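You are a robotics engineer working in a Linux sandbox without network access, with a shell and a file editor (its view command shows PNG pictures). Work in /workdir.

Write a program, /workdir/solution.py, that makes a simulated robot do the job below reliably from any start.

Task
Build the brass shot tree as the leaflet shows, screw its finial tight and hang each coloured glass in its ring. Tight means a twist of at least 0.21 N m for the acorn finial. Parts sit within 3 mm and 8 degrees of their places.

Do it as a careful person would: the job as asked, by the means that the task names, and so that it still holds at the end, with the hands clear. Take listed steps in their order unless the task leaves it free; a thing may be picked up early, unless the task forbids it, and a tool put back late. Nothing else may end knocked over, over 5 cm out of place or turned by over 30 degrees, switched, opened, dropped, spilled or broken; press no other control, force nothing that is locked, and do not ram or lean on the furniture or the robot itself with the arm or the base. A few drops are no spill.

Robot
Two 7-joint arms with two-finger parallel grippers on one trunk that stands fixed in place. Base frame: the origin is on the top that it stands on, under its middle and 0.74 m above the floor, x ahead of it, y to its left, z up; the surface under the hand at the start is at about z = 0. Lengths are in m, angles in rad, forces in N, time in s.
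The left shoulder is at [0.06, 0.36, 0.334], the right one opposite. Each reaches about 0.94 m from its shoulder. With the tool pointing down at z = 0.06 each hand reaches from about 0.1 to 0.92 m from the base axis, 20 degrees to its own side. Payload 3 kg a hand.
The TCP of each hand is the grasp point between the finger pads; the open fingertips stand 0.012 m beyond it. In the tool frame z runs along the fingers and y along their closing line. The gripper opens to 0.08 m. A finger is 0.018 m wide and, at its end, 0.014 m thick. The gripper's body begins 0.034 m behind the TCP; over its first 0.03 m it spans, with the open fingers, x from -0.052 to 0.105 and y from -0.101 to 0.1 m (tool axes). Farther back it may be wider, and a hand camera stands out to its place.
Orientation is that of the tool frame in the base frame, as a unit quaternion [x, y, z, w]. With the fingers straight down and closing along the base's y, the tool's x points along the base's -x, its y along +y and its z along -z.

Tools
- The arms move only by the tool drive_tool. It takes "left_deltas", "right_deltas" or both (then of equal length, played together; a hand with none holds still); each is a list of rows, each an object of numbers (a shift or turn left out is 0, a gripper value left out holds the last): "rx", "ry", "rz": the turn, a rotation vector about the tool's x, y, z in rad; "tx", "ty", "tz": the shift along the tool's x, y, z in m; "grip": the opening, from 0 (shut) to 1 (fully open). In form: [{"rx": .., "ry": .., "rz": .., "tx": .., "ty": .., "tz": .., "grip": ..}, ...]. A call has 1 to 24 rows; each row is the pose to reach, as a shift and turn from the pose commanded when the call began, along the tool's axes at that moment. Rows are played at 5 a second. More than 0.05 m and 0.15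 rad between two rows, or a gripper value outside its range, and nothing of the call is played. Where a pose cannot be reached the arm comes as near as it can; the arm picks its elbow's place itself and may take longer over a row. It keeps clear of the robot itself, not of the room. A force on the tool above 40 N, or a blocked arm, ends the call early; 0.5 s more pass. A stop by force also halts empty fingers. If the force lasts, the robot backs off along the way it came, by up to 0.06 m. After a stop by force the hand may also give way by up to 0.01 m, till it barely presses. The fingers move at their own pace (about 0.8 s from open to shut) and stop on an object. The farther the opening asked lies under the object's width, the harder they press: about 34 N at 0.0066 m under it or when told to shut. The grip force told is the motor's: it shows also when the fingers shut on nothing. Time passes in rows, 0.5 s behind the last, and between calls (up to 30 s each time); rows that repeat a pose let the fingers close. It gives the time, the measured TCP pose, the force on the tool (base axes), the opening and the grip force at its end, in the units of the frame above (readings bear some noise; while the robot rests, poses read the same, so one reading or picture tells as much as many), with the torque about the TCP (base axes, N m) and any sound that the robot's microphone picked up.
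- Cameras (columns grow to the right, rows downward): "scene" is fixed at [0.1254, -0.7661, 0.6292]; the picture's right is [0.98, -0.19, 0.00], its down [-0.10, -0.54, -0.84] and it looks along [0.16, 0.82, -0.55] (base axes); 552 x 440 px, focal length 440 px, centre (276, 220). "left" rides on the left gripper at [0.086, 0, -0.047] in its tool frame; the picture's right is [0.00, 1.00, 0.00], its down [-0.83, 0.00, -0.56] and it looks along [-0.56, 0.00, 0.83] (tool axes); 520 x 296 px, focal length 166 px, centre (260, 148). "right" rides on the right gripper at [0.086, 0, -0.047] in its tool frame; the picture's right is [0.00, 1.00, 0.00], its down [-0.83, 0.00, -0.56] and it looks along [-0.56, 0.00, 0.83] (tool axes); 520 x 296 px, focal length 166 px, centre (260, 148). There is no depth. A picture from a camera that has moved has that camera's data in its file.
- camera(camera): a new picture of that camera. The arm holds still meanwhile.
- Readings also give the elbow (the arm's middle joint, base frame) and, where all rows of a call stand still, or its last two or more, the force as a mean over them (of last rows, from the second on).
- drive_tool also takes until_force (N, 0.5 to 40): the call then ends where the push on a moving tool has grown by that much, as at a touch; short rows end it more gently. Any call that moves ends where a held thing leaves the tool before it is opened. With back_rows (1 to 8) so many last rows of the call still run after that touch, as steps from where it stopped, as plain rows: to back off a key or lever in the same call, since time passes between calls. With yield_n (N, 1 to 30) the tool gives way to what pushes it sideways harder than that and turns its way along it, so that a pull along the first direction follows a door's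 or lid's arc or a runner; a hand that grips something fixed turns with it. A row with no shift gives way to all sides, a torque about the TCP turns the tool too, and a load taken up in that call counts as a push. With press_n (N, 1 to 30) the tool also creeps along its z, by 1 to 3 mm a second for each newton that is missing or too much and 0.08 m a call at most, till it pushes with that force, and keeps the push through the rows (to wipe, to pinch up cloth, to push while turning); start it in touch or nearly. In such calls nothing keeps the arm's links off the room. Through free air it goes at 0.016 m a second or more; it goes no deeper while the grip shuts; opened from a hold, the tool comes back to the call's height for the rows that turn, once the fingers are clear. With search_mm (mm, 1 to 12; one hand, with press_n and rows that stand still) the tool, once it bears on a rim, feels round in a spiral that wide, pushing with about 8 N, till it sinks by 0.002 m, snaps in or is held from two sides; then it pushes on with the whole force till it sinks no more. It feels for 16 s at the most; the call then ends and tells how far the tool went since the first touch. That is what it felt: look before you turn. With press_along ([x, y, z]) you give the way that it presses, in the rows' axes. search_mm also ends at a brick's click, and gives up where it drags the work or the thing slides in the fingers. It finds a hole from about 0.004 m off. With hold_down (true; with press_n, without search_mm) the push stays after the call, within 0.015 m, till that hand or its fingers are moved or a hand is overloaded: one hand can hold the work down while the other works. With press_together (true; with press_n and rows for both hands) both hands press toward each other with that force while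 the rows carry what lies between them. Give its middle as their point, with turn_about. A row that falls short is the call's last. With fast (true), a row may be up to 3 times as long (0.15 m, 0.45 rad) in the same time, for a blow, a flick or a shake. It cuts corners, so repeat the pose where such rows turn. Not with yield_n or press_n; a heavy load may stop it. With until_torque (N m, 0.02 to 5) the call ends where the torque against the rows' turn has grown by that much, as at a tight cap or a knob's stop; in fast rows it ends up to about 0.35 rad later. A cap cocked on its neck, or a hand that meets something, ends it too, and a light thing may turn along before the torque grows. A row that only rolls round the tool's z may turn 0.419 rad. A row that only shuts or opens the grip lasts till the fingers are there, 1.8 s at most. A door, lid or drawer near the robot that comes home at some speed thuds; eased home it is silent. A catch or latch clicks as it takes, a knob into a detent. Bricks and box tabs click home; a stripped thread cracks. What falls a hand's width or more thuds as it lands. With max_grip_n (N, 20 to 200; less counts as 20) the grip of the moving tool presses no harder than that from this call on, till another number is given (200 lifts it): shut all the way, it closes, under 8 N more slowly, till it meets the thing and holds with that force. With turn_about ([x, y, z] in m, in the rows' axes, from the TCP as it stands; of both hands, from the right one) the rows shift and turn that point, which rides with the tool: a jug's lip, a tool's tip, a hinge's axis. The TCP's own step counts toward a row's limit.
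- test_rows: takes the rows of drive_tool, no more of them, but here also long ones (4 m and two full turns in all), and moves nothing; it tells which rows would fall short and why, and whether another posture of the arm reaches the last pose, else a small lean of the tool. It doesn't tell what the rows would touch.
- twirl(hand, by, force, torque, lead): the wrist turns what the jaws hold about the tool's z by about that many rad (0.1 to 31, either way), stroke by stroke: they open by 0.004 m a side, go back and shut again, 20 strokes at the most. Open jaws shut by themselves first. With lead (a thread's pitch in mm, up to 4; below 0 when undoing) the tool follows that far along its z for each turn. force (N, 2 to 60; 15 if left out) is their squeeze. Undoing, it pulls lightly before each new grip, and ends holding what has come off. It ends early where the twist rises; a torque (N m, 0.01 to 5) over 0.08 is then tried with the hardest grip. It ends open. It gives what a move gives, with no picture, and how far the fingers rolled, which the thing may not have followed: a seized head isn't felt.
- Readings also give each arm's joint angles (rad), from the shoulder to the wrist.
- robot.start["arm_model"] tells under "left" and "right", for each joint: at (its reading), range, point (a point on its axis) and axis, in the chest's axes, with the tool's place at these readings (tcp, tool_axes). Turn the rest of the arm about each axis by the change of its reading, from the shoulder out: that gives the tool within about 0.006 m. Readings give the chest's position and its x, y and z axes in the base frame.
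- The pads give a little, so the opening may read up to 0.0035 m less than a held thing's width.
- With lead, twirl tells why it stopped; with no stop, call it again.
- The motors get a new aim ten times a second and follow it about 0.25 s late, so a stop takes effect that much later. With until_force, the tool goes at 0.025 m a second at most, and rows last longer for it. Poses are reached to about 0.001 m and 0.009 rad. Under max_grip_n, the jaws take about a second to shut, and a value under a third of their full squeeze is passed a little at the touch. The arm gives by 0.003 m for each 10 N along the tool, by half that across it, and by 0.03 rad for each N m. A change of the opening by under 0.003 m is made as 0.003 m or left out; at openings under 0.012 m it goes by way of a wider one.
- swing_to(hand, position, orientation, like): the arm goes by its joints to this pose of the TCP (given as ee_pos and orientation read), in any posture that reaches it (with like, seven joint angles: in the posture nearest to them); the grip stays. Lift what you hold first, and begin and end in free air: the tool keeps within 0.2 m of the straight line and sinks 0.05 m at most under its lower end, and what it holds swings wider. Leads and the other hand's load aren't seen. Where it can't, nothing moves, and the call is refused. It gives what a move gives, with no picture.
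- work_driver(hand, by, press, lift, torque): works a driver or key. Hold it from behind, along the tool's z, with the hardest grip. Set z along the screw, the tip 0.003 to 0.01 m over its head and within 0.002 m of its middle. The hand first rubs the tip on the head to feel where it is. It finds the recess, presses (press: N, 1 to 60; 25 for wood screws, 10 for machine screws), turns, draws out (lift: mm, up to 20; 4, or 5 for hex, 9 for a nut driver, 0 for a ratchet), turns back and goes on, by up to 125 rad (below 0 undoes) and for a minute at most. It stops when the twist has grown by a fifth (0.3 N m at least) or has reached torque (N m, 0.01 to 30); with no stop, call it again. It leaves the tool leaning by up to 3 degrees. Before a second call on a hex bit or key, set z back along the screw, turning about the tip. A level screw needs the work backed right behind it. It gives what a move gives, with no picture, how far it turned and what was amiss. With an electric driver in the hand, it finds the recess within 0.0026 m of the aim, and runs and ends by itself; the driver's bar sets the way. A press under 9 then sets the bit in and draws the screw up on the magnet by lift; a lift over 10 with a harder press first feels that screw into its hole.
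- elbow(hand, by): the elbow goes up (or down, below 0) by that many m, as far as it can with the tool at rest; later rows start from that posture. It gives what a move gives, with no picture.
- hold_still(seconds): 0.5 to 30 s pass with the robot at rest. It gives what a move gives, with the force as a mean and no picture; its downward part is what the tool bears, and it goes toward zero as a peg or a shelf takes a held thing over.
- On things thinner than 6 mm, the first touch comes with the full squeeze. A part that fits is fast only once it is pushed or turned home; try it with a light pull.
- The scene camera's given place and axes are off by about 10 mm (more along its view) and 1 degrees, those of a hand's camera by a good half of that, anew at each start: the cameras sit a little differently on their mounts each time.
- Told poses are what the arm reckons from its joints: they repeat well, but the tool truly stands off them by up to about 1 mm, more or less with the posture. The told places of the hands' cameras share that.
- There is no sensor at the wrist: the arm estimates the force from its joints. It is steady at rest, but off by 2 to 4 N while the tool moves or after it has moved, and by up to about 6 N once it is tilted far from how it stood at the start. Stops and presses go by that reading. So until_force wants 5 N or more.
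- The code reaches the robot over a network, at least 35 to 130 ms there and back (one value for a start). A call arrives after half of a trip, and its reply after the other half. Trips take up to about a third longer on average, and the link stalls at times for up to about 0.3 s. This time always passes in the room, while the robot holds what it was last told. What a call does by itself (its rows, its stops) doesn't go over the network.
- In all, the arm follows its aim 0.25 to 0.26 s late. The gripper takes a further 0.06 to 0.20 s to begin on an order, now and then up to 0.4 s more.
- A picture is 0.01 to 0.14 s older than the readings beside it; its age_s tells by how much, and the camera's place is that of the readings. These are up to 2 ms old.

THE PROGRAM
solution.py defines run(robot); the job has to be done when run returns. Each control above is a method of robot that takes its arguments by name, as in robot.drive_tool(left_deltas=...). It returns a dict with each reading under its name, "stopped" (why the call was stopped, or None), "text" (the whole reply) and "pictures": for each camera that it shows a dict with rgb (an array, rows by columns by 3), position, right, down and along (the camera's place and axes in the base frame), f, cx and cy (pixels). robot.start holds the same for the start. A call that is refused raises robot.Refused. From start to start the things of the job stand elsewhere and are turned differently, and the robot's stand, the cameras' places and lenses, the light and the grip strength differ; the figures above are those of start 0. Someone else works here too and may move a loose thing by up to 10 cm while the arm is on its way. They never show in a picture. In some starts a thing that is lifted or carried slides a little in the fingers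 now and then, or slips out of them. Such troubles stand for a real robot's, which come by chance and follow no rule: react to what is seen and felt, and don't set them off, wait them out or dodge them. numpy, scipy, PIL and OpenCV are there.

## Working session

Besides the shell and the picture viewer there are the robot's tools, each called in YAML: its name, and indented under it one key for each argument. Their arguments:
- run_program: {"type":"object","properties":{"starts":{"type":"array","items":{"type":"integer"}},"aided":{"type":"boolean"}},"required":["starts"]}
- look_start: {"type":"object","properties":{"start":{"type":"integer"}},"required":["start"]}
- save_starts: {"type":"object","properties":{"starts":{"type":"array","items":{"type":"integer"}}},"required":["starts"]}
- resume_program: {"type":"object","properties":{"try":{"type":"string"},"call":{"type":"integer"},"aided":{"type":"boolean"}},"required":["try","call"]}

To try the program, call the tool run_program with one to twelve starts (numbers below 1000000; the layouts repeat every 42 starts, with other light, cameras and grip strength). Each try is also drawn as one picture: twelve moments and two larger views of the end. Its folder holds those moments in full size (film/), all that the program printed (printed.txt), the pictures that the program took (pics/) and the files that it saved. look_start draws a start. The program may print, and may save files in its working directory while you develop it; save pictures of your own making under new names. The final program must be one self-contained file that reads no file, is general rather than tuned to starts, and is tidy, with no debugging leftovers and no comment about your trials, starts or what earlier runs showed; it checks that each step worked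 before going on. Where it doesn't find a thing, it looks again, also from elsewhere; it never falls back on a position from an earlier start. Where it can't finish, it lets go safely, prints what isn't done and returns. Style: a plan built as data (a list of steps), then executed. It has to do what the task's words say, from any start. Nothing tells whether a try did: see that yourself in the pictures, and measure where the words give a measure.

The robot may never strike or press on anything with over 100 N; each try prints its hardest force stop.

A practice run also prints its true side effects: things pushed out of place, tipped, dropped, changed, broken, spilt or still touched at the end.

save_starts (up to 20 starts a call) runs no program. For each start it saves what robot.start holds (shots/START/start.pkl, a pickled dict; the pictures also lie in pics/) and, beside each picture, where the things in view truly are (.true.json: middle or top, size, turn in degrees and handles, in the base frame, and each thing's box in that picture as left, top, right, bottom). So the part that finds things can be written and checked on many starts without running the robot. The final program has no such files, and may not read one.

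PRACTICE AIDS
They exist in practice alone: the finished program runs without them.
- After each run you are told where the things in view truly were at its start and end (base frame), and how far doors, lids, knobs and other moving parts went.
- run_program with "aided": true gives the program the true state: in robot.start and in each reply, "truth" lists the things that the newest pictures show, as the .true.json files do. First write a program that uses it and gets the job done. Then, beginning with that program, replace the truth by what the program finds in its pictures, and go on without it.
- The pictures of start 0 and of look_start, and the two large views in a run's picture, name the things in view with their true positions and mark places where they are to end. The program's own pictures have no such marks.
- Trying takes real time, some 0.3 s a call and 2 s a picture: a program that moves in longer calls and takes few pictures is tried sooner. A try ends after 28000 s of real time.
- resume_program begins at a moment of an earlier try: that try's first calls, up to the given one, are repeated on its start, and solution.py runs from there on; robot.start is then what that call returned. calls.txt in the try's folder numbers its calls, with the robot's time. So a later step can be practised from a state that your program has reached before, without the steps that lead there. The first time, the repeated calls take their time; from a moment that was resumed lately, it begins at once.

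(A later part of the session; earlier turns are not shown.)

View /workdir/v/a.png

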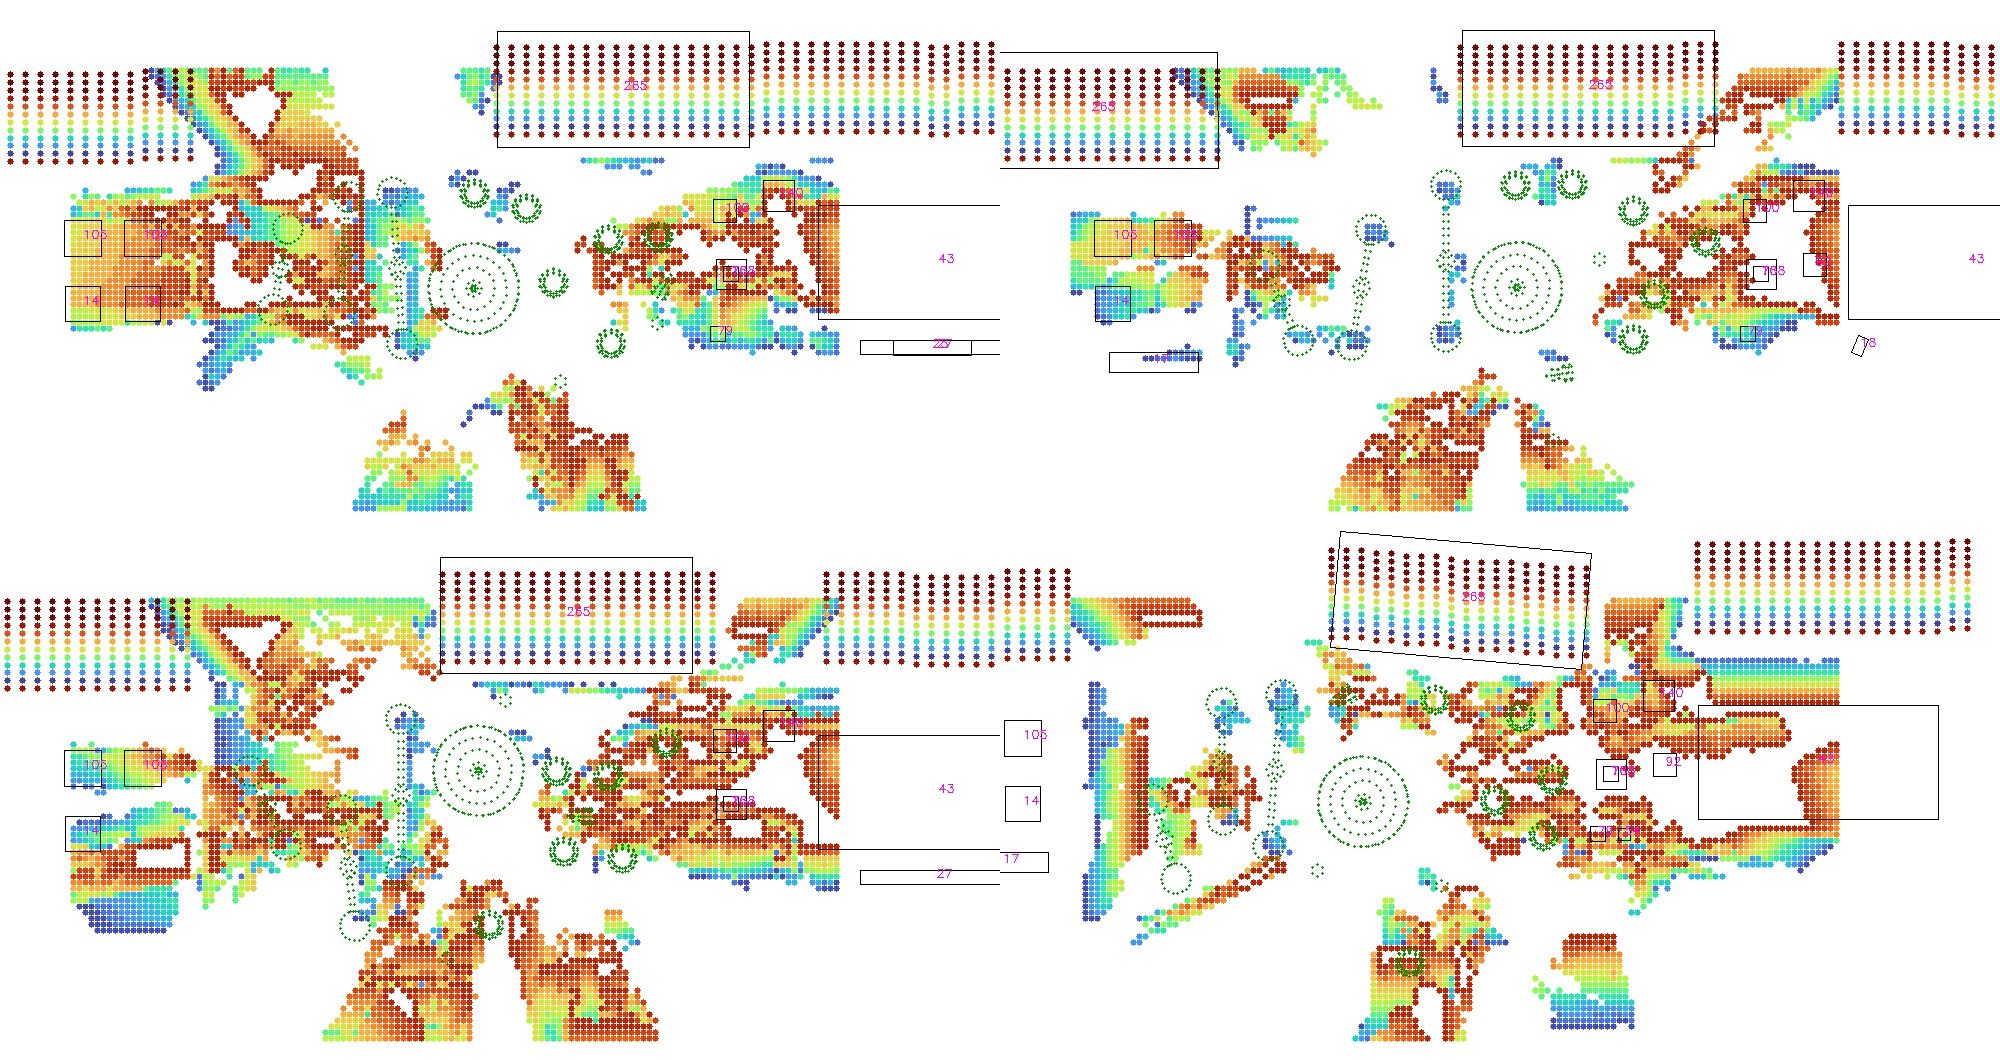

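```bash
cd /workdir/dev; cat src/d_plan.py src/e_hand.py src/g_grasp.py src/h_job0.py x_truth.py x3.py x4h.py
```

```text
# ------------------------------------------------------- clearance and reach

SAFE_Z = 0.35          # the TCP swings at this height, over all that stands about
TIGHT, ROOMY = 0.005, 0.025
HAND_BOXES = [         # tool frame, lowest and highest corner
    [(-0.024, -0.104, -0.06), (0.024, 0.104, -0.034)], [(-0.033, -0.104, -0.12), (0.033, 0.104, -0.06)],
    [(-0.053, -0.022, -0.09), (0., 0.022, -0.043)], [(0.07, -0.018, -0.085), (0.107, 0.018, -0.045)],
    [(0., -0.012, -0.11), (0.09, 0.012, -0.07)], [(-0.045, -0.045, -0.17), (0.045, 0.045, -0.1)],
    [(0., 0., -0.15), (0.075, 0.08, -0.105)]]


def hand_boxes(gap):
    fingers = [[(-0.009, -gap / 2 - 0.015, -0.012), (0.009, gap / 2 + 0.015, 0.012)],
               [(-0.011, -gap / 2 - 0.027, -0.034), (0.011, gap / 2 + 0.027, -0.008)]]
    return np.array(fingers + HAND_BOXES, np.float32)


@dataclass
class Space:
    """What a hand has to keep clear of: balls, the table and the wall ahead."""
    balls: np.ndarray
    wall: float

    def around(self, points, distance):
        low, high = points.min(0) - distance, points.max(0) + distance
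        centre, radius = self.balls[:, :3], self.balls[:, 3:]
        return self.balls[((centre + radius > low) & (centre - radius < high)).all(1)].astype(np.float32)

    def hand_room(self, p, R, gap):
        """Clearance of the hand in each pose; the fingertips may come down to the table."""
        boxes = hand_boxes(gap)
        corners = np.array([c for box in boxes[1:] for c in product(*box.T)]) @ R.transpose(0, 2, 1) + p[:, None]
        room = np.minimum(corners[..., 2].min(1), self.wall - corners[..., 0].max(1)).clip(None, ROOMY)
        balls = self.around(p - 0.07 * R[:, :, 2], 0.16)
        for start in range(0, len(p) if len(balls) else 0, 256):
            chunk = slice(start, start + 256)
            local = ((balls[:, :3] - p[chunk, None]) @ R[chunk]).astype(np.float32)
            margin = balls[:, 3:] + ROOMY
            pose, ball = np.nonzero(((local + margin > boxes[:, 0].min(0)) & (local - margin < boxes[:, 1].max(0))).all(2))
            near = local[pose, ball][:, None]
            outside = np.maximum(np.maximum(boxes[:, 0] - near, near - boxes[:, 1]), 0)
            np.minimum.at(room, pose + start, np.sqrt((outside ** 2).sum(2).min(1)) - balls[ball, 3])
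        return room

    def load_room(self, p, R, load):
        """Clearance of a held thing, given as points in the tool frame."""
        points = load @ R.transpose(0, 2, 1) + p[:, None]
        balls = self.around(points.reshape(-1, 3), ROOMY)
        room = np.full(len(p), ROOMY)
        for radius in np.unique(balls[:, 3]):
            distance = cKDTree(balls[balls[:, 3] == radius, :3]).query(points, distance_upper_bound=radius + ROOMY)[0]
            room = np.minimum(room, distance.min(1) - radius)
        return room

    def arm_room(self, chain, q):
        centre, radius = chain.balls(q)[:, 1:], chain.radius[1:]
        room = np.minimum(centre[..., 2] - radius, self.wall - centre[..., 0] - radius).min(1).clip(None, ROOMY)
        for size in np.unique(self.balls[:, 3]):
            tree = cKDTree(self.balls[self.balls[:, 3] == size, :3])
            distance = tree.query(centre, distance_upper_bound=size + radius.max() + ROOMY)[0]
            room = np.minimum(room, (distance - radius).min(1) - size)
        return room


@dataclass
class Way:
    """A hand's way between the swinging height and a goal, given from the goal outward."""
    goal: Pose
    cost: float = 0.
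    out: tuple = ()                # corners on the way out, as shifts from the goal
    load: np.ndarray = None        # points of a held thing, in the tool frame
    note: object = None
    hand: object = None
    posture: np.ndarray = None     # at the entry

    def corners(self):
        poses = [self.goal] + [self.goal.shifted(shift) for shift in self.out]
        return poses + [poses[-1].at_height(max(SAFE_Z, poses[-1].p[2] + 0.01))]

    def samples(self, n=12):
        corners = np.array([pose.p for pose in self.corners()])
        length = np.r_[0, np.cumsum(np.linalg.norm(np.diff(corners, axis=0), axis=1))]
        return np.stack([np.interp(np.linspace(0, 1, n) ** 1.4 * length[-1], length, c) for c in corners.T], 1)


def crowding(room):
    return np.where(room < TIGHT, np.inf, 12 * (1 - room / ROOMY) ** 2)


def clear_ways(ways, space, gap):
    """Those ways on which the hand and its load touch nothing, with the cost of a tight squeeze added."""
    if ways:
        room = space.hand_room(np.array([w.goal.p for w in ways]), np.array([w.goal.R for w in ways]), gap)
        ways = [way for way, free in zip(ways, room) if free >= TIGHT]
    if not ways:
        return []
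    p = np.array([way.samples() for way in ways])
    R = np.repeat([way.goal.R for way in ways], p.shape[1], 0)
    room = space.hand_room(p.reshape(-1, 3), R, gap).reshape(p.shape[:2]).min(1)
    return [replace(way, cost=way.cost + cost) for way, cost in zip(ways, crowding(room)) if cost < np.inf]


def reachable_ways(ways, hand, space):
    """Those ways that the arm can follow, each with its best posture and the cost of that added."""
    if not ways:
        return []
    chain = hand.chain
    p, R = np.array([way.samples() for way in ways]), np.array([way.goal.R for way in ways])
    q = chain.seeds(p[:, 0], R).reshape(-1, 7)
    index = np.repeat(np.arange(len(ways)), len(q) // len(ways))
    cost = np.zeros(len(q))
    for k in range(p.shape[1]):
        q, reached = chain.follow(q, p[index, k], R[index], *((3, 1e-4) if k else (22, 2e-3)))
        cost = np.maximum(cost, chain.strain(q) + crowding(space.arm_room(chain, q) - 0.004))
        keep = reached & (cost < 60)
        q, index, cost = q[keep], index[keep], cost[keep]
        if not len(q):
            return []
    best = [np.where(index == i, cost, np.inf).argmin() for i in np.unique(index)]
    return [replace(ways[index[k]], cost=ways[index[k]].cost + cost[k], hand=hand, posture=q[k]) for k in best]


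def load_fits(way, space):
    if way.load is None:
        return True
    p = way.samples()
    return space.load_room(p, np.repeat(way.goal.R[None], len(p), 0), way.load).min() > 0.002


def best_ways(ways, hands, space, gap, batch=48):
    """Yields the ways that work, roughly the cheapest first; space(hand) tells what is about."""
    ways = sorted(ways, key=lambda way: way.cost)
    spaces = [space(hand) for hand in hands]
    found = []
    for start in range(0, len(ways), batch):
        for hand, about in zip(hands, spaces):
            found += reachable_ways(clear_ways(ways[start:start + batch], about, gap), hand, about)
        found.sort(key=lambda way: way.cost)
        bound = ways[start + batch].cost + 3 if start + batch < len(ways) else np.inf
        while found and found[0].cost <= bound:
            way = found.pop(0)
            if load_fits(way, spaces[hands.index(way.hand)]):
                yield way


# --------------------------------------------------------------------- hands

class Hand:
    """One arm: its readings and its moves, in the base frame."""

    def __init__(self, robot, name, readings):
        self.robot, self.name, self.readings = robot, name, readings
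        self.chain = Chain(readings['arm_model'][name], np.array(readings['chest position']))
        self.mount = Pose(np.zeros(3))  # how its camera sits off its told place
        self.table_colour = None       # as its camera shows it
        self.thing = None              # what it holds
        self.grip = None               # and the pose of that in the tool frame

    def read(self, what):
        return np.array(self.readings[f'{self.name}_{what}'])

    @property
    def pose(self):
        return Pose(self.read('ee_pos'), Rotation.from_quat(self.read('orientation')).as_matrix())

    @property
    def gap(self):
        return float(self.read('finger_gap'))

    def call(self, control, **arguments):
        try:
            reply = getattr(self.robot, control)(**arguments)
        except self.robot.Refused as refusal:
            raise Trouble(f'{control} was refused: {refusal}') from None
        self.readings.update(reply)
        return reply

    def rows(self, poses, gap=None):
        rows = []
        for pose in poses:
            delta = self.pose.inverse() @ pose
            rows.append(dict(zip(('tx', 'ty', 'tz', 'rx', 'ry', 'rz'), map(float, (*delta.p, *rotvec(delta.R))))))
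            if gap is not None:
                rows[-1]['grip'] = float(gap / 0.08)
        return {self.name + '_deltas': rows}

    def drive(self, *goals, step=0.035, gap=None, rest=0, **options):
        """Goes straight through the goals; tells whether nothing stopped it."""
        poses = [self.pose]
        for goal in goals:
            poses += poses[-1].toward(goal, step, 0.12)
        poses = poses[1:] + poses[-1:] * rest
        for start in range(0, len(poses), 24):
            reply = self.call('drive_tool', **self.rows(poses[start:start + 24], gap), **options)
            if reply['stopped']:
                return False
            if np.linalg.norm(self.pose.p - poses[start:start + 24][-1].p) > 0.008 and 'press_n' not in options:
                raise Trouble(f'the {self.name} arm fell short')
        return True

    def move(self, *goals, **options):
        if not self.drive(*goals, **options):
            raise Trouble(f'the {self.name} hand met something')

    def feel(self, goal, force=6., step=0.003):
        """Goes slowly till the goal or a touch; tells whether it got there."""
        return self.drive(goal, step=step, until_force=force)

    def settle(self, goal):
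        """Takes out what is left of a move's error."""
        for _ in range(2):
            if np.linalg.norm(self.pose.p - goal.p) > 0.0004:
                self.move(goal)

    def jaws(self, gap):
        self.call('drive_tool', **self.rows([self.pose], gap))

    def rise(self):
        if self.pose.p[2] < SAFE_Z - 0.01:
            self.move(self.pose.at_height(SAFE_Z))

    def swing(self, pose, posture):
        self.call('swing_to', hand=self.name, position=pose.p.tolist(), like=posture.tolist(),
                  orientation=Rotation.from_matrix(pose.R).as_quat().tolist())
        if np.linalg.norm(self.pose.p - pose.p) > 0.01:
            raise Trouble(f'the {self.name} arm did not get through its swing')

    def travel(self, pose, posture):
        """Swings to a pose; where that is refused, by way of a posture between."""
        try:
            self.swing(pose, posture)
        except Trouble:
            between = (self.read('joint angles') + posture) / 2
            between[1:6] = (between[1:6] + self.chain.REST[1:6]) / 2
            p, R, _ = self.chain.forward(between[None])
            self.swing(Pose(at_height(p[0], max(p[0, 2], SAFE_Z + 0.03)), R[0]), between)
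            self.swing(pose, posture)

    def can_follow(self, poses):
        return 'fall short' not in self.call('test_rows', **self.rows(poses))['text']

    def balls(self):
        """The room that the arm and hand take as they stand."""
        arm = np.column_stack([self.chain.balls(self.read('joint angles')[None])[0], self.chain.radius])
        hand = [(0., y, z) for y in np.linspace(-0.08, 0.08, 5) for z in (-0.06, -0.095)]
        hand += [(0.088, 0., -0.065), (-0.025, 0., -0.065), (0., 0., -0.14), (0.04, 0.045, -0.13)]
        fingers = [(0., side * (self.gap / 2 + y), z) for side in (1, -1) for y, z in ((0.007, 0.), (0.013, -0.02))]
        return np.concatenate([arm, padded(self.pose.carry(np.array(hand)), 0.045),
                               padded(self.pose.carry(np.array(fingers)), 0.017)])


# ---------------------------------------------------------- grasps and places

OPENING = {'hub': 0.046, 'sleeve': 0.038, 'glass': 0.066, 'finial': 0.046}
TILTS = rad([0, -12, 12, -24, 24, -36, 36, -48, -62])
YAWS = rad(np.arange(0, 360, 15))


def tip_depth(tilt):
    """How far the fingertips reach under the TCP."""
    return 0.012 * abs(np.cos(tilt)) + 0.009 * abs(np.sin(tilt))


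def exits(goal, cost, **more):
    """Straight up, or first away to the side on which the hand leans."""
    ways = [Way(goal, cost, **more)]
    lean = -at_height(goal.R[:, 2], 0.)
    if np.linalg.norm(lean) > 0.3:
        ways.append(Way(goal, cost + 8, (0.022 * UP, 0.022 * UP + 0.08 * unit(lean)), **more))
    return ways


def grasps(thing):
    """Ways to take a thing; the closing line stays level and square to its axis."""
    ways = []
    if thing.upright:
        for tilt, yaw in product(TILTS, YAWS):
            cost, z = 8 * tilt ** 2, {'sleeve': 0.043, 'glass': 0.049, 'finial': 0.015}.get(thing.shape)
            if thing.kind in REACH:
                astride = abs(wrap(yaw, np.pi)) < rad(35)
                cost, z = 2 * cost + 2 * (not astride), tip_depth(tilt) + (0.003 if astride else 0.0065)
            goal = Pose(thing.pose.p + z * UP, tool_axes(thing.yaw * (thing.kind in REACH) + yaw, tilt))
            ways += exits(goal, cost, note=tilt)
        return ways
    along = {'sleeve': 0.034, 'glass': 0.046, 'finial': 0.009}[thing.shape]
    point = thing.pose.p + along * thing.pose.R[:, 2]
    for tilt, flip in product(rad(np.arange(-48, 30, 6)), (0, np.pi)):
        goal = Pose(at_height(point, max(point[2], tip_depth(tilt) + 0.0025)),
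                    tool_axes(bearing(thing.pose.R[:, 2]) + flip, tilt))
        ways += exits(goal, 2 * tilt ** 2, note=(tilt, flip))
    return ways


def placings(thing, grip, poses, cost=0., **more):
    """Ways to bring a held thing to one of some poses."""
    load = grip.carry(thing.skin())
    return [Way(pose @ grip.inverse(), cost, load=load, note=pose, **more) for pose in poses]


def any_turn(point, z):
    return [standing(point, yaw, z) for yaw in YAWS]


class Bench:
    """The hands and what is known of the things about them."""

    def __init__(self, robot):
        readings = dict(robot.start)
        self.hands = [Hand(robot, name, readings) for name in HANDS]
        self.trunk = trunk_balls([hand.chain.shoulder for hand in self.hands])
        self.things, self.clutter, self.wall = [], np.zeros((0, 4)), 0.7
        self.berths = {}
        for hand, side in zip(self.hands, (1, -1)):
            pose = Pose(hand.chain.shoulder + [0.2, 0.38 * side, 0.06], tool_axes(side * rad(40)))
            self.berths[hand] = reachable_ways([Way(pose)], hand, Space(self.trunk, self.wall))[0]

    def other(self, hand):
        return self.hands[hand is self.hands[0]]

    def space(self, without=(), things=None, parked=True):
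        """Tells for a hand what it has to keep clear of."""
        balls = [thing.balls() for thing in (self.things if things is None else things) if thing not in without]

        def about(hand):
            extra = [] if parked else [self.other(hand).balls()]
            return Space(np.concatenate([self.trunk, self.clutter, *balls, *extra]), self.wall)
        return about

    def park(self, hand):
        berth = self.berths[hand]
        if np.linalg.norm(hand.pose.p - berth.corners()[-1].p) > 0.02:
            hand.rise()
            hand.travel(berth.corners()[-1], berth.posture)

    def enter(self, way, alone=True):
        """Swings a hand to the entry of a way."""
        if alone:
            self.park(self.other(way.hand))
        way.hand.rise()
        way.hand.travel(way.corners()[-1], way.posture)

    def choose(self, thing, places, things=None, hands=None, patience=30):
        """The best way to take a thing for which there is also a way to put it down."""
        best, known = (np.inf, None, None), {}
        about = self.space([thing], things)
        for count, way in enumerate(best_ways(grasps(thing), hands or self.hands, about, OPENING[thing.shape])):
            if way.cost + 1 > best[0] or count > patience:
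                break
            key = (way.hand, count if thing.kind in REACH else way.note)
            if key not in known:
                known[key] = places(way.hand, way.goal.inverse() @ thing.pose)
            if known[key] and way.cost + known[key].cost < best[0]:
                best = (way.cost + known[key].cost, way, known[key])
        return best

import pickle, time
NAMES={'tree stand':'stand','long tree arm':'long arm','medium tree arm':'medium arm','short tree arm':'short arm','spacer sleeve':'sleeve','acorn finial':'finial',
 'green shooter glass':'green glass','orange shooter glass':'orange glass','blue shooter glass':'blue glass'}
def from_truth(t,direction=0.):
    th=Thing(NAMES[t['name']],Pose(np.zeros(3)))
    if t['tilt']>45: th.pose=lying(th,t['centre'],direction)
    else: th.pose=standing(t['centre'],rad(t['yaw']),t['centre'][2]-t['size'][2]/2)
    return th
LOG=[]
class Spy:
    """logs every call"""
    def __init__(s,robot,start=None):
        s.r=robot; s.Refused=robot.Refused; s.start=dict(start or {}); s.start.update(robot.start); s.state=dict(s.start); s.n=0; s.tag=''; s.quiet=False
    def __getattr__(s,name):
        def f(**k):
            rep=getattr(s.r,name)(**k); s.n+=1; s.state.update(rep)
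            if name=='camera':
                LOG.append((s.tag,k['camera'],{a:b for a,b in s.state.items() if a not in('text',)})); s.state['pictures']=None
                if not s.quiet: print(f'    [{s.n}] pic {len(LOG)-1} {k["camera"]} {s.tag}')
            else:
                h=k.get('hand') or ('left' if 'left_deltas' in k else 'right')
                ex=[l for l in rep['text'].split('\n') if not l.startswith(('left_','right_','chest','clock','left joints','right joints'))]
                if name!='test_rows':
                    if not s.quiet or ex: print(f'    [{s.n}] {name[:5]} {h} {rep[h+"_ee_pos"]} F{rep[h+"_contact_force"]} g{rep[h+"_finger_gap"]} t{rep["clock"]}',*[e[:230] for e in ex])
                elif 'short' in rep['text']: print(f'    [{s.n}] test',rep['text'][:200])
            return rep
        return f
def dump(): pickle.dump(LOG,open('log.pkl','wb'))
def tr(spy,name): return [(t['centre'],t['yaw'],t['tilt']) for t in spy.state['truth'] if name in t['name']]
def desc(w):
    R=w.goal.R; return f"{w.hand.name} p{np.round(w.goal.p,3)} yaw {np.degrees(bearing(R[:,1]))-90:.0f} tilt {np.degrees(np.arctan2(-R[2,0],-R[2,2])):.0f} cost {w.cost:.1f} out {len(w.out)} q{np.round(w.posture,1)}"

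def leaflet_balls(pose, width=0.42):
    """A leaflet leans back from its lower edge, along which its frame's y lies."""
    across, up = np.meshgrid(np.linspace(0.018 - width / 2, width / 2 - 0.018, 16), np.linspace(0, 0.29, 12))
    face = np.stack([0.5 * up + 0.017, across, 0.866 * up - 0.01], -1).reshape(-1, 3)
    return padded(pose.carry(face), 0.023)



SURVEY = {'right': [(0.42, -0.44, 0, -25), (0.52, -0.17, 30, -34), (0.38, 0.08, 70, -20), (0.22, -0.1, 130, -15)],
          'left': [(0.42, 0.46, 0, -25), (0.52, 0.2, -30, -34), (0.33, -0.2, -70, -20), (0.22, 0.14, -130, -15)]}
CAM=np.array([0.086,0,-0.047])
def survey(b,spy):
    T={}
    def shot(h,tag):
        spy.tag=tag; h.call('camera',camera=h.name)
        for t in spy.state['truth']: T[(t['name'],tuple(t['centre']))]=t
    for h in b.hands: h.rise()
    for h in b.hands[::-1]:
        for x,y,yaw,tilt in SURVEY[h.name]:
            w=reachable_ways([Way(Pose(np.array([x,y,SAFE_Z-0.01]),tool_axes(rad(yaw),rad(tilt))))],h,Space(b.trunk,0.8))
            if not w: print('no',x,y); continue
            b.enter(w[0]); shot(h,'survey')
        S=from_truth([t for t in T.values() if t['name']=='tree stand'][0]); top=S.pose.p
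        sp=lambda h: Space(np.concatenate([b.trunk,S.balls(),leaflet_balls(standing([min([t['centre'][0] for t in T.values() if 'tree leaflet' in t['name']]+[0.66])-0.0965,0]),1.0)]),0.8)
        a0=bearing(top-h.chain.shoulder)
        for d,tag in ((-80,'top'),(0,'post'),(80,'top')):
            ways=[]
            for e in range(-40,41,20):
                R=tool_axes(a0+rad(d+e),rad(-8 if tag=='top' else 0))
                ways.append(Way(Pose(at_height(top,0.283)-R@CAM if tag=='top' else at_height(top,0.245),R),abs(e)/20))
            w=next(best_ways(ways,[h],sp,0.08),None)
            if not w: print('no',d); continue
            b.enter(w); h.move(w.goal); shot(h,tag)
    pickle.dump(list(T.values()),open('truth.pkl','wb'))
    return list(T.values())
def run(robot):
    spy=Spy(robot); spy.quiet=True
    try: b=Bench(spy); survey(b,spy); b.park(b.hands[0]); print('calls',spy.n,spy.state['clock'])
    finally: dump()

def world(b,T,direction):
    b.things=[from_truth(t,rad(direction)) for t in T if t['name'] in NAMES]; C=[]
    for t in T:
        if 'leaflet' in t['name']: C.append(leaflet_balls(standing([t['centre'][0]-0.0965,t['centre'][1]],rad(t['yaw']+90)))); b.wall=t['centre'][0]+0.11
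        elif t['name'] not in NAMES and max(t['size'][:2])<0.1:
            r=max(t['size'][:2])/2; C.append(padded(segment(at_height(t['centre'],0),at_height(t['centre'],max(0,t['foot_top_z'][1]-r/2)),0.02),r))
    b.clutter=np.concatenate(C); get=lambda k:[t for t in b.things if t.kind==k]
    return get,get('stand')[0]
def shot(spy,h,tag,name=None):
    spy.tag=tag; h.call('camera',camera=h.name)
    if name: print('      ',tag,tr(spy,name))
def refind(b,spy,h,thing):
    h.rise(); spy.tag='lost'; h.call('camera',camera='scene'); T=list(spy.state['truth']); shot(spy,h,'lost'); T+=spy.state['truth']
    t=min([t for t in T if NAMES.get(t['name'])==thing.kind],key=lambda t:apart(t['centre'],thing.middle)); print('LOST',t); thing.pose=from_truth(t,bearing(thing.pose.R[:,2])).pose
def pick(b,spy,thing,places):
    name=thing.kind.split()[0]
    for attempt in range(3):
        t=time.time(); c,way,put=b.choose(thing,places,hands=[b.hands[0]] if thing.kind=='short arm' else None); print('choose',thing.kind,round(time.time()-t,2),'s\n  ',desc(way),'\n  ',desc(put))
        h=way.hand; h.jaws(OPENING[thing.shape]); b.enter(way); h.can_follow(way.corners()[-2::-1]); shot(spy,h,'entry '+thing.kind)
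        h.move(*way.corners()[-2:0:-1],way.goal.shifted(0.06*UP)); shot(spy,h,'hover '+thing.kind)
        h.feel(way.goal,step=0.005); h.settle(way.goal); shot(spy,h,'at '+thing.kind)
        t=min([t for t in spy.state['truth'] if NAMES.get(t['name'])==thing.kind],key=lambda t:apart(t['centre'],thing.middle))
        if apart(t['centre'],thing.middle)>0.004: print('MOVED',t); thing.pose=from_truth(t,bearing(thing.pose.R[:,2])).pose; h.rise(); continue
        grip=h.pose.inverse()@thing.pose
        h.jaws(0); shot(spy,h,'held '+thing.kind); ok=h.drive(*way.corners()[1:]); shot(spy,h,'lifted '+thing.kind,name)
        if not ok:
            t=min([t for t in spy.state['truth'] if NAMES.get(t['name'])==thing.kind],key=lambda t:apart(t['centre'],thing.middle)); thing.pose=from_truth(t,bearing(thing.pose.R[:,2])).pose; h.rise(); continue
        print('       expect',h.pose.carry(grip.carry(UP*thing.height/2)))
        return h,grip
def thread(b,spy,S,thing,seat,angle):
    name=thing.kind.split()[0]
    onpost=[t for t in b.things if apart(t.pose.p,S.pose.p)<0.01 and t.kind not in REACH]
    def places(h,grip):
        z=max(seat+0.001,0.188+grip.inverse().p[2]*-1)
        poses=any_turn(S.pose.p,z) if angle is None else [standing(S.pose.p,S.yaw+rad(angle+k),z) for k in (0,180)]
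        ways=[replace(w,load=None) for w in placings(thing,grip,poses)]
        return next(best_ways(ways,[h],b.space([thing]+onpost),OPENING[thing.shape]),None)
    while True:
        h,grip=pick(b,spy,thing,places)
        put=places(h,grip); b.enter(put)
        if h.gap>0.01: break
        refind(b,spy,h,thing)
    top=put.goal.shifted((0.228-put.note.p[2])*UP)
    h.move(top); h.settle(top); shot(spy,h,'above '+thing.kind,name)
    ok=h.feel(put.goal); shot(spy,h,'on '+thing.kind); h.jaws(OPENING[thing.shape]); h.rise(); shot(spy,h,'after '+thing.kind,name)
    thing.pose=put.note.at_height(seat); thing.placed=True
```

```bash
cd /workdir/dev; cat src/f1_edges.py src/f2_view.py src/f3_fit.py src/f4_find.py
```

```text
# ------------------------------------------------------ the edges of the things

BORES = {'hub': 0.0059, 'sleeve': 0.0066}


def cylinder(radius, low, high, bore=0.):
    return [(bore, low), (radius, low), (radius, high), (bore, high)]


def lathes(kind):
    """The round pieces of a thing: each a closed section (radius, height) and its place along x."""
    if kind == 'stand':
        return [(cylinder(DISC_RADIUS, 0., DISC_TOP - 5e-4), 0.), (cylinder(0.0132, COLLAR_TOP - 0.003, COLLAR_TOP), 0.),
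                (cylinder(STUD_RADIUS - 2e-4, STUD_FOOT, STUD_TOP - 2e-4), 0.)]
    thing = Thing(kind, None)
    bore = BORES.get(thing.shape, 0.)
    pieces = [([(bore, thing.profile[0, 1]), *thing.profile, (bore, thing.height)], 0.)]
    if kind == 'finial':
        pieces += [(cylinder(0.0038, 0., 1e-4), 0.)]
    if kind in REACH:
        pieces += [(cylinder(RING_OUT, 0., PLATE, RING_IN), side * REACH[kind]) for side in (1, -1)]
    return pieces


def straight_edges(kind):
    """Each as its two ends and the normals of the two faces that meet in it."""
    if kind in REACH:
        return [([end * 0.016, side * BAR_HALF, z], [end * (REACH[kind] - RING_OUT - 0.002), side * BAR_HALF, z],
                 [0., side, 0.], [0., 0., np.sign(z - PLATE / 2)])
                for end, side, z in product((1, -1), (1, -1), (0., PLATE))]
    edges = []
    for angle in rad(np.arange(0, 360, 60)) if kind == 'stand' else ():
        corner, face = HEX_CORNER * heading(angle), heading(angle + rad(30))
        edges += [(corner + 0.07 * UP, corner + HEX_TOP * UP, face, heading(angle - rad(30))),
                  (corner + HEX_TOP * UP, HEX_CORNER * heading(angle + rad(60)) + HEX_TOP * UP, face, face + UP / 2)]
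    return edges


@lru_cache(None)
def edge_table(kind, step):
    """Points on edges (place, direction, two normals, sharpness) and on round flanks."""
    edges, flanks = [], []
    for section, x in lathes(kind):
        section = np.array(section)
        along = np.roll(section, -1, 0) - section
        normals = unit(along[:, ::-1] * [1, -1])
        for (radius, z), before, after, length in zip(section, np.roll(normals, 1, 0), normals, along):
            if radius > 0.002 and before[0] * after[1] - before[1] * after[0] > 0:
                n = int(np.clip(2 * np.pi * radius / step, 12, 72))
                edges += [[*(radius * out + [x, 0., z]), *np.cross(UP, out), *(before[0] * out + before[1] * UP),
                           *(after[0] * out + after[1] * UP), before @ after < 0.8]
                          for out in heading(np.arange(n) * 2 * np.pi / n)]
            if after[0] > 0.2 and length[1] > 0.0015 + 0.003 * (x != 0):
                n = int(np.linalg.norm(length) / step) + 1
                flanks += [[x, *((radius, z) + length * (k + 0.5) / n), *after, side]
                           for k in range(n) for side in (1, -1)]
    for a, b, first, second in straight_edges(kind):
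        n = int(np.clip(np.linalg.norm(np.subtract(b, a)) / step, 4, 20))
        edges += [[*point, *unit(np.subtract(b, a)), *first, *second, True]
                  for point in np.linspace(a, b, 2 * n + 1)[1::2]]
    return np.array(edges, np.float32), np.array(flanks, np.float32)


def outline(kind, eyes, step):
    """For each eye, in the thing's frame: edge points, their directions and which of them face it."""
    edges, flanks = edge_table(kind, step)
    eyes = eyes.astype(np.float32)
    first, second = (eyes @ n.T > (n * edges[:, :3]).sum(1) for n in (edges[:, 6:9], edges[:, 9:12]))
    shown = np.where(edges[:, 12] > 0, first | second, first ^ second)
    x, radius, z, out, up, side = flanks.T
    to_x, to_y = eyes[:, :1] - x, eyes[:, 1:2]
    cosine = (radius - up / out * (eyes[:, 2:] - z)) / (np.hypot(to_x, to_y) + 1e-9)
    angle = np.arctan2(to_y, to_x) + side * np.arccos(cosine.clip(-1, 1))
    c, s = np.cos(angle), np.sin(angle)
    every = (len(eyes), len(edges), 3)
    return (np.concatenate([np.broadcast_to(edges[:, :3], every),
                            np.stack([x + radius * c, radius * s, z + 0 * c], -1)], 1),
            np.concatenate([np.broadcast_to(edges[:, 3:6], every), np.stack([-up * c, -up * s, out + 0 * c], -1)], 1),
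            np.concatenate([shown, np.abs(cosine) < 0.97], 1))


def hidden_by(thing, points, eye, margin):
    """Which points the thing, grown by a margin, hides from an eye."""
    points, eye = thing.pose.local(points), thing.pose.local(eye)
    ray = eye - points
    levels = np.r_[thing.profile[:, 1] - 2e-4, thing.profile[:, 1] + 2e-4, thing.height - 7e-4, 7e-4, 5e-4, PLATE - 5e-4]
    nearest = -(points[:, :2] * ray[:, :2]).sum(1) / ((ray[:, :2] ** 2).sum(1) + 1e-12)
    share = np.column_stack([nearest, (levels - points[:, 2:]) / (ray[:, 2:] + 1e-12)])
    share = share.clip(0.001 / np.linalg.norm(ray, axis=1, keepdims=True), 1)
    x, y, z = np.moveaxis(points[:, None] + share[..., None] * ray[:, None], -1, 0)
    hit = (np.hypot(x, y) < thing.radius_at(z) + margin) & (abs(z - thing.height / 2) < thing.height / 2 + margin)
    if thing.kind in REACH:
        reach = REACH[thing.kind]
        ring = abs(np.hypot(abs(x) - reach, y) - (RING_OUT + RING_IN) / 2) < (RING_OUT - RING_IN) / 2 + margin
        bar = (abs(x) < reach - RING_IN - 0.001) & (abs(y) < BAR_HALF + margin)
        hit |= (ring | bar) & (abs(z - PLATE / 2) < PLATE / 2 + margin)
    return hit.any(1)


def hidden_by_balls(balls, points, eye):
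    ray, centre = points - eye, balls[:, :3] - eye
    length = np.linalg.norm(ray, axis=1, keepdims=True)
    along = ray / length @ centre.T
    return (((centre ** 2).sum(1) - along ** 2 < balls[:, 3] ** 2) & (along > 0) & (along < length)).any(1)


# ------------------------------------------------------------------- pictures

FINGER = [[(x, y, z) for x in (-0.009, 0.009) for y, z in section] for section in (
    [(0.0003, 0.0105), (0.0135, 0.0105), (0.016, -0.012), (0.0003, -0.012)],
    [(0.004, -0.008), (0.015, 0.), (0.04, -0.04), (0.015, -0.04)])]


class View:
    """A picture from a hand's camera."""

    def __init__(self, hand, picture, bodies):
        self.hand, self.tool, self.gap, self.bodies = hand, hand.pose, hand.gap, bodies
        axes = np.column_stack([picture['right'], picture['down'], picture['along']])
        self.told = Pose(np.array(picture['position']), turn(rotvec(axes)))
        self.f, self.centre = picture['f'], np.array([picture['cx'], picture['cy']]) - 0.5
        self.rgb = np.asarray(picture['rgb'], np.float32)
        self.settle(np.zeros(6))

    def settle(self, error):
        """Works out where the camera stood, and which pixels the fingers leave open."""
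        self.error, self.camera = error, self.told @ self.hand.mount @ nudge(error * POSTURE)
        mask = np.zeros(self.rgb.shape[:2], np.uint8)
        mask[1:-1, 1:-1] = 1
        for piece, side in product(FINGER, (1, -1)):
            corners = self.project(self.tool.carry((np.array(piece) + [0., self.gap / 2, 0.]) * [1, side, 1]))
            cv2.fillConvexPoly(mask, cv2.convexHull(np.rint(corners).astype(np.int32)), 0)
        self.open = cv2.erode(mask, np.ones((3, 3))) > 0

    def pixels(self, local):
        return self.centre + self.f * local[..., :2] / np.maximum(local[..., 2:], 1e-3)

    def project(self, points):
        return self.pixels(self.camera.local(points))

    def lookup(self, image, pixels):
        """An image's values at pixels, and which of these lie in the picture and beside the fingers."""
        height, width = image.shape[:2]
        index = (pixels[..., 1] + 0.5).clip(0, height - 1).astype(int) * width \
            + (pixels[..., 0] + 0.5).clip(0, width - 1).astype(int)
        return image.reshape(height * width, *image.shape[2:])[index], self.open.ravel()[index]

    @cached_property
    def tint(self):
        """Lightness, redness and yellowness against the table, as logarithms."""
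        ratio = np.log((cv2.GaussianBlur(self.rgb, (0, 0), 0.7) + 8) / (self.hand.table_colour + 8))
        return (ratio @ np.array([[1 / 3, 1, 0], [1 / 3, -1, 1], [1 / 3, 0, -1]])).astype(np.float32)

    @cached_property
    def slopes(self):
        """How lightness and colour change along the columns and the rows."""
        mixed = self.rgb / self.hand.table_colour @ np.array([[1 / 3, 2, 0], [1 / 3, -2, 2], [1 / 3, 0, -2]])
        mixed = cv2.GaussianBlur(mixed.astype(np.float32), (0, 0), 0.6)
        return [cv2.Scharr(mixed, -1, *order, scale=1 / 32) for order in ((1, 0), (0, 1))]

    @cached_property
    def lines(self):
        """The direction across the edge at each pixel, as a doubled angle; fine and coarse."""
        x, y = self.slopes
        xx, xy, yy = (x * x).sum(2), (x * y).sum(2), (y * y).sum(2)
        fine = np.dstack([xx - yy, 2 * xy]) / (xx + yy + 0.045 ** 2)[..., None]
        return fine, cv2.GaussianBlur(fine, (0, 0), 1.5)

    def across(self, points, directions):
        """Unit normals, in the picture, of edges given in the camera's frame."""
        run = directions[..., :2] * points[..., 2:] - points[..., :2] * directions[..., 2:]
        return run[..., ::-1] * [1, -1] / (np.linalg.norm(run, axis=-1, keepdims=True) + 1e-12)

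    def agreement(self, kind, p, R, step=0.006, coarse=False):
        """For many poses of a thing: the summed agreement of its edges with the picture, and their number."""
        camera = self.camera
        p, R = camera.local(p).astype(np.float32), (R.transpose(0, 2, 1) @ camera.R).astype(np.float32)
        points, directions, shown = outline(kind, -(R @ p[..., None])[..., 0], step)
        points, directions = points @ R + p[:, None], directions @ R
        x, y = np.moveaxis(self.across(points, directions), -1, 0)
        line, seen = self.lookup(self.lines[coarse], self.pixels(points))
        shown = shown & seen
        return (shown * (line[..., 0] * (x * x - y * y) + line[..., 1] * 2 * x * y)).sum(1), shown.sum(1)

    def edges(self, thing, others, step=0.003):
        """A thing's edge points that are in sight, in its own frame, with their pixels and normals."""
        camera = self.camera
        points, directions, shown = (a[0] for a in outline(thing.kind, thing.pose.local(camera.p)[None], step))
        world = thing.pose.carry(points)
        shown = shown & self.lookup(self.open, self.project(world))[1] & ~hidden_by(thing, world, camera.p, -4e-4)
        shown &= ~hidden_by_balls(self.bodies, world, camera.p)
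        for other in others:
            shown &= ~hidden_by(other, world, camera.p, 0.001)
        local = camera.local(world[shown])
        return points[shown], self.pixels(local), self.across(local, directions[shown] @ thing.pose.R.T @ camera.R)

    def nearest_edges(self, pixels, normals, reach):
        """How far along each normal the picture has an edge, and how clear that is."""
        offsets = np.arange(-reach - 0.5, reach + 0.6, 0.5)
        if not len(pixels):
            return np.zeros(0), np.zeros(0)
        line = (pixels[:, None] + offsets[:, None] * normals[:, None]).astype(np.float32)
        x, y = (cv2.remap(slope, line, None, cv2.INTER_CUBIC) for slope in self.slopes)
        nx, ny = normals.T[..., None, None]
        strength, skew = np.linalg.norm(x * nx + y * ny, axis=2), np.linalg.norm(y * nx - x * ny, axis=2)
        before, here, after = strength[:, :-2], strength[:, 1:-1], strength[:, 2:]
        clarity = (here ** 2 - 2 * skew[:, 1:-1] ** 2) / (here ** 2 + 0.05 ** 2) * (here >= before) * (here > after)
        best = np.arange(len(pixels)), (clarity * here ** 0.3 * np.exp(-(offsets[1:-1] / reach) ** 2)).argmax(1)
        shift = 0.25 * (before - after)[best] / np.minimum((before + after - 2 * here)[best], -1e-9)
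        return offsets[1:-1][best[1]] + shift.clip(-0.25, 0.25), clarity[best].clip(0, None)


# -------------------------------------------------------------------- fitting

ON_TABLE = np.array([0.01, 0.01, 0., 0., 0., 0.15])      # spreads: shifts along three axes, turns about them
MOUNT = np.array([0.005, 0.005, 0.01, 0.012, 0.012, 0.012])
POSTURE = np.array([5e-4, 5e-4, 5e-4, 7e-4, 7e-4, 7e-4])


def nudge(x):
    return Pose(x[:3], turn(x[3:]))


def evidence(view, thing, others, reach):
    """A thing's edge points, what a shift of each does in pixels, how far off each lies, and its weight."""
    points, pixels, normals = view.edges(thing, others)
    offsets, clarity = view.nearest_edges(pixels, normals, reach)
    points, camera = thing.pose.carry(points), view.camera
    scale = view.f / camera.local(points)[:, 2:]
    pulls = scale * np.column_stack([normals, -((pixels - view.centre) * normals).sum(1) / view.f]) @ camera.R.T
    return points, pulls, offsets, 3 * clarity * (clarity > 0.3) * np.minimum(1, 0.0012 * scale[:, 0])


def leverage(frame, points, pulls):
    return np.hstack([pulls @ frame.R, np.cross(points - frame.p, pulls) @ frame.R])


def best_step(J, offsets, weights, x, reach):
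    """A least-squares step, in units of the spreads, that gives little weight to stray edges."""
    step = np.zeros(len(x))
    for scale in reach * np.array([1., 0.5, 0.35, 0.35]):
        weighted = J.T * weights / (1 + ((offsets - J @ step) / scale) ** 2)
        step = np.linalg.solve(weighted @ J + np.eye(len(x)), weighted @ offsets - x)
    return step


def fit(thing, views, others, spread=ON_TABLE, frame=None, reaches=(3, 2, 1.5, 1.5)):
    """The thing where its edges lie best on the pictures'; it moves along a frame's axes."""
    frame = frame or Pose(thing.pose.p)
    rest, x = frame.inverse() @ thing.pose, np.zeros(6)
    for reach in reaches:
        points, pulls, offsets, weights = map(np.concatenate, zip(*(evidence(v, thing, others, reach) for v in views)))
        x += best_step(leverage(frame, points, pulls) * spread, offsets, weights, x, reach)
        thing = replace(thing, pose=frame @ nudge(x * spread) @ rest)
    return thing


def support(thing, views, others):
    """The share of a thing's edges in sight that the pictures show, and the number of these."""
    found = [view.nearest_edges(*view.edges(thing, others)[1:], 1.5) for view in views]
    offsets, clarity = map(np.concatenate, zip(*found))
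    return (np.minimum(clarity / 0.5, 1) / (1 + (offsets / 1.1) ** 4)).sum() / (len(offsets) + 3), len(offsets)


def calibrate(stand, views, reaches, below=np.inf):
    """Fits the stand's place, the cameras' mounts and each picture's own small error together."""
    hands = list(dict.fromkeys(view.hand for view in views))
    for reach in reaches:
        x = np.concatenate([np.zeros(6), *(np.r_[h.mount.p, rotvec(h.mount.R)] / MOUNT for h in hands),
                            *(view.error for view in views)])
        rows = []
        for k, view in enumerate(views):
            points, pulls, offsets, weights = evidence(view, stand, [], reach)
            J = np.zeros((len(points), len(x) // 6, 6))
            J[:, 0] = leverage(stand.pose, points, pulls) * ON_TABLE
            J[:, 1 + hands.index(view.hand)] = -leverage(view.camera, points, pulls) * MOUNT
            J[:, 1 + len(hands) + k] = -leverage(view.camera, points, pulls) * POSTURE
            rows.append((J.reshape(-1, len(x)), offsets, weights * (points[:, 2] < below)))
        x = (x + best_step(*map(np.concatenate, zip(*rows)), x, reach)).reshape(-1, 6)
        stand.pose = stand.pose @ nudge(x[0] * ON_TABLE)
        for hand, mount in zip(hands, x[1:]):
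            hand.mount = nudge(mount * MOUNT)
        for view, error in zip(views, x[1 + len(hands):]):
            view.settle(error)


def table_colour(views):
    points = np.stack(np.meshgrid(np.arange(0.15, 0.5, 0.01), np.arange(-0.3, 0.45, 0.01), [0.]), -1).reshape(-1, 3)
    samples = (view.lookup(view.rgb, view.project(points)) for view in views)
    return np.median(np.concatenate([colour[seen] for colour, seen in samples]), 0)


# -------------------------------------------------------------------- finding

FIELD = np.array([[-0.08, -0.56], [0.66, 0.72]])     # the corners of the stretch of table that is searched
SIGNS = {                                            # by lightness, redness and yellowness against the table
    'stand': lambda light, red, yellow: (light < -0.3) & (yellow < -0.13) & (red > -0.25),
    'brass': lambda light, red, yellow: (yellow > 0.11) & (abs(red) < 0.17),
    'sleeve': lambda light, red, yellow: (light < -0.8) & (abs(red) < 0.16) & (abs(yellow + 0.05) < 0.22),
    'green glass': lambda light, red, yellow: (red < -0.15) & (yellow > 0.06),
    'orange glass': lambda light, red, yellow: (red > 0.24) & (yellow > 0.12),
    'blue glass': lambda light, red, yellow: (yellow < -0.36) & (red < -0.03),
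    'paper': lambda light, red, yellow: (light > -0.5) & (red < -0.04) & (abs(yellow + 0.16) < 0.09)}


def raster(corners, step):
    x, y = (np.arange(low, high, step) for low, high in np.transpose(corners))
    return np.stack(np.meshgrid(x, y, [0.], indexing='ij'), -1)[:, :, 0]


def colour_share(kind, views, points):
    """In what share of the pictures each point has a kind's colour."""
    sign, hits, looks = SIGNS.get(kind, SIGNS['brass']), 0, 0
    for view in views:
        tint, seen = view.lookup(view.tint, view.project(points))
        hits, looks = hits + (seen & sign(*np.moveaxis(tint, -1, 0))), looks + seen
    return hits / np.maximum(looks, min(len(views), 1 + len(views) // 5))


def peaks(image, places, radius, least, most):
    top = (image == ndimage.maximum_filter(image, 2 * radius + 1)) & (image > least)
    return places[top][np.argsort(-image[top])[:most]]


def find_stand(views):
    """Roughly: a dark disc with bare table round it."""
    places = raster(FIELD, 0.006)
    share = colour_share('stand', views, places + DISC_TOP * UP)
    radius = np.hypot(*np.mgrid[-19:20, -19:20]) * 0.006
    inside, around = radius < 0.07, abs(radius - 0.1) < 0.015
    found = peaks(ndimage.correlate(share, inside / inside.sum() - around / around.sum()), places, 10, 0.3, 1)
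    return Thing('stand', standing(found[0])) if len(found) else None


def best_of(thing, views, turns, reach, step, coarse=True):
    """The thing shifted on a raster and turned about the upright so that it agrees best with the pictures."""
    shifts = raster([[-reach] * 2, [reach + step / 2] * 2], step).reshape(-1, 3)
    spins = turn(np.outer(turns, UP))
    p = (thing.middle + spins @ (thing.pose.p - thing.middle) + shifts[:, None]).reshape(-1, 3)
    R = np.tile(spins @ thing.pose.R, (len(shifts), 1, 1))
    sums, counts = np.sum([view.agreement(thing.kind, p, R, coarse=coarse) for view in views], 0)
    best = (sums / (counts + 0.3 * counts.max() + 1)).argmax()
    return replace(thing, pose=Pose(p[best], R[best]))


def nearest_views(views, point, most):
    seeing = [view for view in views if view.lookup(view.open, view.project(point))[1]]
    return sorted(seeing, key=lambda view: np.linalg.norm(view.camera.p - point))[:most]


def likeness(thing, views, others):
    """How well edges and colour speak for a thing being where it is thought; None if it is out of sight."""
    edges, count = support(thing, views, others)
    levels = np.array([0.25, 0.5, 0.75]) * thing.height
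    points = thing.pose.carry(np.concatenate([circle(0.7 * thing.radius_at(z), z) for z in levels]))
    colour = colour_share(thing.kind, views, points).mean()
    return edges * min(1., 0.35 + 1.3 * colour) if count >= 15 else None


def candidates(kind, views, others, corners=FIELD, fallen=False, most=8):
    """Places in a stretch of table where a kind of thing seems to be, the likeliest first."""
    thing, places, found = Thing(kind, None), raster(corners, 0.003), []
    if fallen:
        heights = [thing.profile[:, 0].mean()]
    else:
        heights = np.array([0.15, 0.5, 0.85]) * thing.height
    stand = next((other for other in others if other.kind == 'stand'), None)
    if stand:
        places[..., 2] = DISC_TOP * (apart(places, stand.pose.p) < DISC_RADIUS)
    share = np.mean([colour_share(kind, views, places + z * UP) for z in heights], 0)
    for other in others:
        if other.pose.p[2] < 0.03:
            share[apart(places, other.middle) < (0.02 if other is stand else other.profile[:, 0].max() + 0.004)] = 0
    for place in peaks(ndimage.gaussian_filter(share, thing.profile[:, 0].max() / 0.006), places, 4, 0.17, most):
        near = nearest_views(views, place + 0.01 * UP, 6)
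        if not near:
            continue
        thing.pose = (lying(thing, place, 0.) if fallen else standing(place)).shifted(place[2] * UP)
        if fallen:
            guess = best_of(thing, near, rad(np.arange(0, 360, 15)), 0.009, 0.003)
        elif kind in REACH:
            hub = best_of(Thing('hub', thing.pose), near, [0.], 0.012, 0.002)
            guess = best_of(Thing(kind, hub.pose), near, rad(np.arange(0, 180, 1.5)), 0., 1.)
        else:
            guess = best_of(thing, near, [0.], 0.012, 0.002)
        guess = fit(guess, near, others)
        found.append((likeness(guess, near, others) or 0., guess))
    return sorted(found, key=lambda entry: -entry[0])


def find_leaflets(views):
    """Balls over the leaflets, which lean back from a sharp edge of paper on the table."""
    places = raster([[0.36, -1.], [0.78, 1.]], 0.005)
    paper = ndimage.uniform_filter(colour_share('paper', views, places), (3, 11))
    behind = ndimage.uniform_filter1d(paper, 16, 0, origin=-8)
    edge = np.minimum(np.roll(paper, -2, 0) - np.roll(paper, 2, 0), behind + 0.1)[2:-16]
    front, sharp = places[2 + edge.argmax(0), 0, 0], ndimage.binary_opening(edge.max(0) > 0.3, np.ones(8))
    if not sharp.any():
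        return np.zeros((0, 4))
    y = places[0, :, 1]
    front = np.interp(y, y[sharp], ndimage.median_filter(front[sharp], 15))
    feet = np.column_stack([front, y, 0 * y])[ndimage.binary_closing(sharp, np.ones(20))][1::5]
    face = feet[:, None] + np.outer(np.linspace(0, 0.29, 12), [0.5, 0., 0.866]) + [0.017, 0., -0.01]
    return padded(face.reshape(-1, 3), 0.023)


def find_clutter(views, things):
    """Balls over what else stands about: the room that no picture shows to be open."""
    places = raster(FIELD, 0.01)[:, :, None] + np.outer(np.arange(0.015, 0.17, 0.01), UP)
    busy, looks = np.zeros((2, *places.shape[:3]))
    for view in views:
        x, y = view.slopes
        smooth = ndimage.binary_opening(cv2.GaussianBlur(np.sqrt((x * x + y * y).sum(2)), (0, 0), 0.8) < 0.022)
        labels = ndimage.label(smooth)[0]
        state = np.where(smooth & (np.bincount(labels.ravel())[labels] > 1200), 0, 1).astype(np.uint8)
        known = np.concatenate([view.bodies, *(thing.balls() + [0., 0., 0., 0.006] for thing in things)])
        for *centre, radius in known[view.camera.local(known[:, :3])[:, 2] > known[:, 3] + 0.01]:
            local = view.camera.local(np.array(centre))
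            size = view.f * radius * np.linalg.norm(local) / local[2] ** 2
            cv2.circle(state, np.rint(view.pixels(local)).astype(int).tolist(), int(min(size, 150) + 2), 2, -1)
        state[smooth & (np.bincount(labels.ravel())[labels] > 1200)] = 0
        value, seen = view.lookup(state, view.project(places))
        busy, looks = busy + (seen & (value == 1)), looks + (seen & (value < 2))
    solid = (busy >= 2) & (busy >= 0.8 * looks)
    labels = ndimage.label(solid, np.ones((3, 3, 3)))[0]
    grounded = np.intersect1d(labels[:, :, :4], np.flatnonzero(np.bincount(labels.ravel()) >= 8))
    solid &= np.isin(labels, grounded)
    solid = np.logical_or.accumulate(solid[..., ::-1], 2)[..., ::-1]
    return padded(places[solid & ~ndimage.binary_erosion(solid, border_value=1)], 0.008)
```

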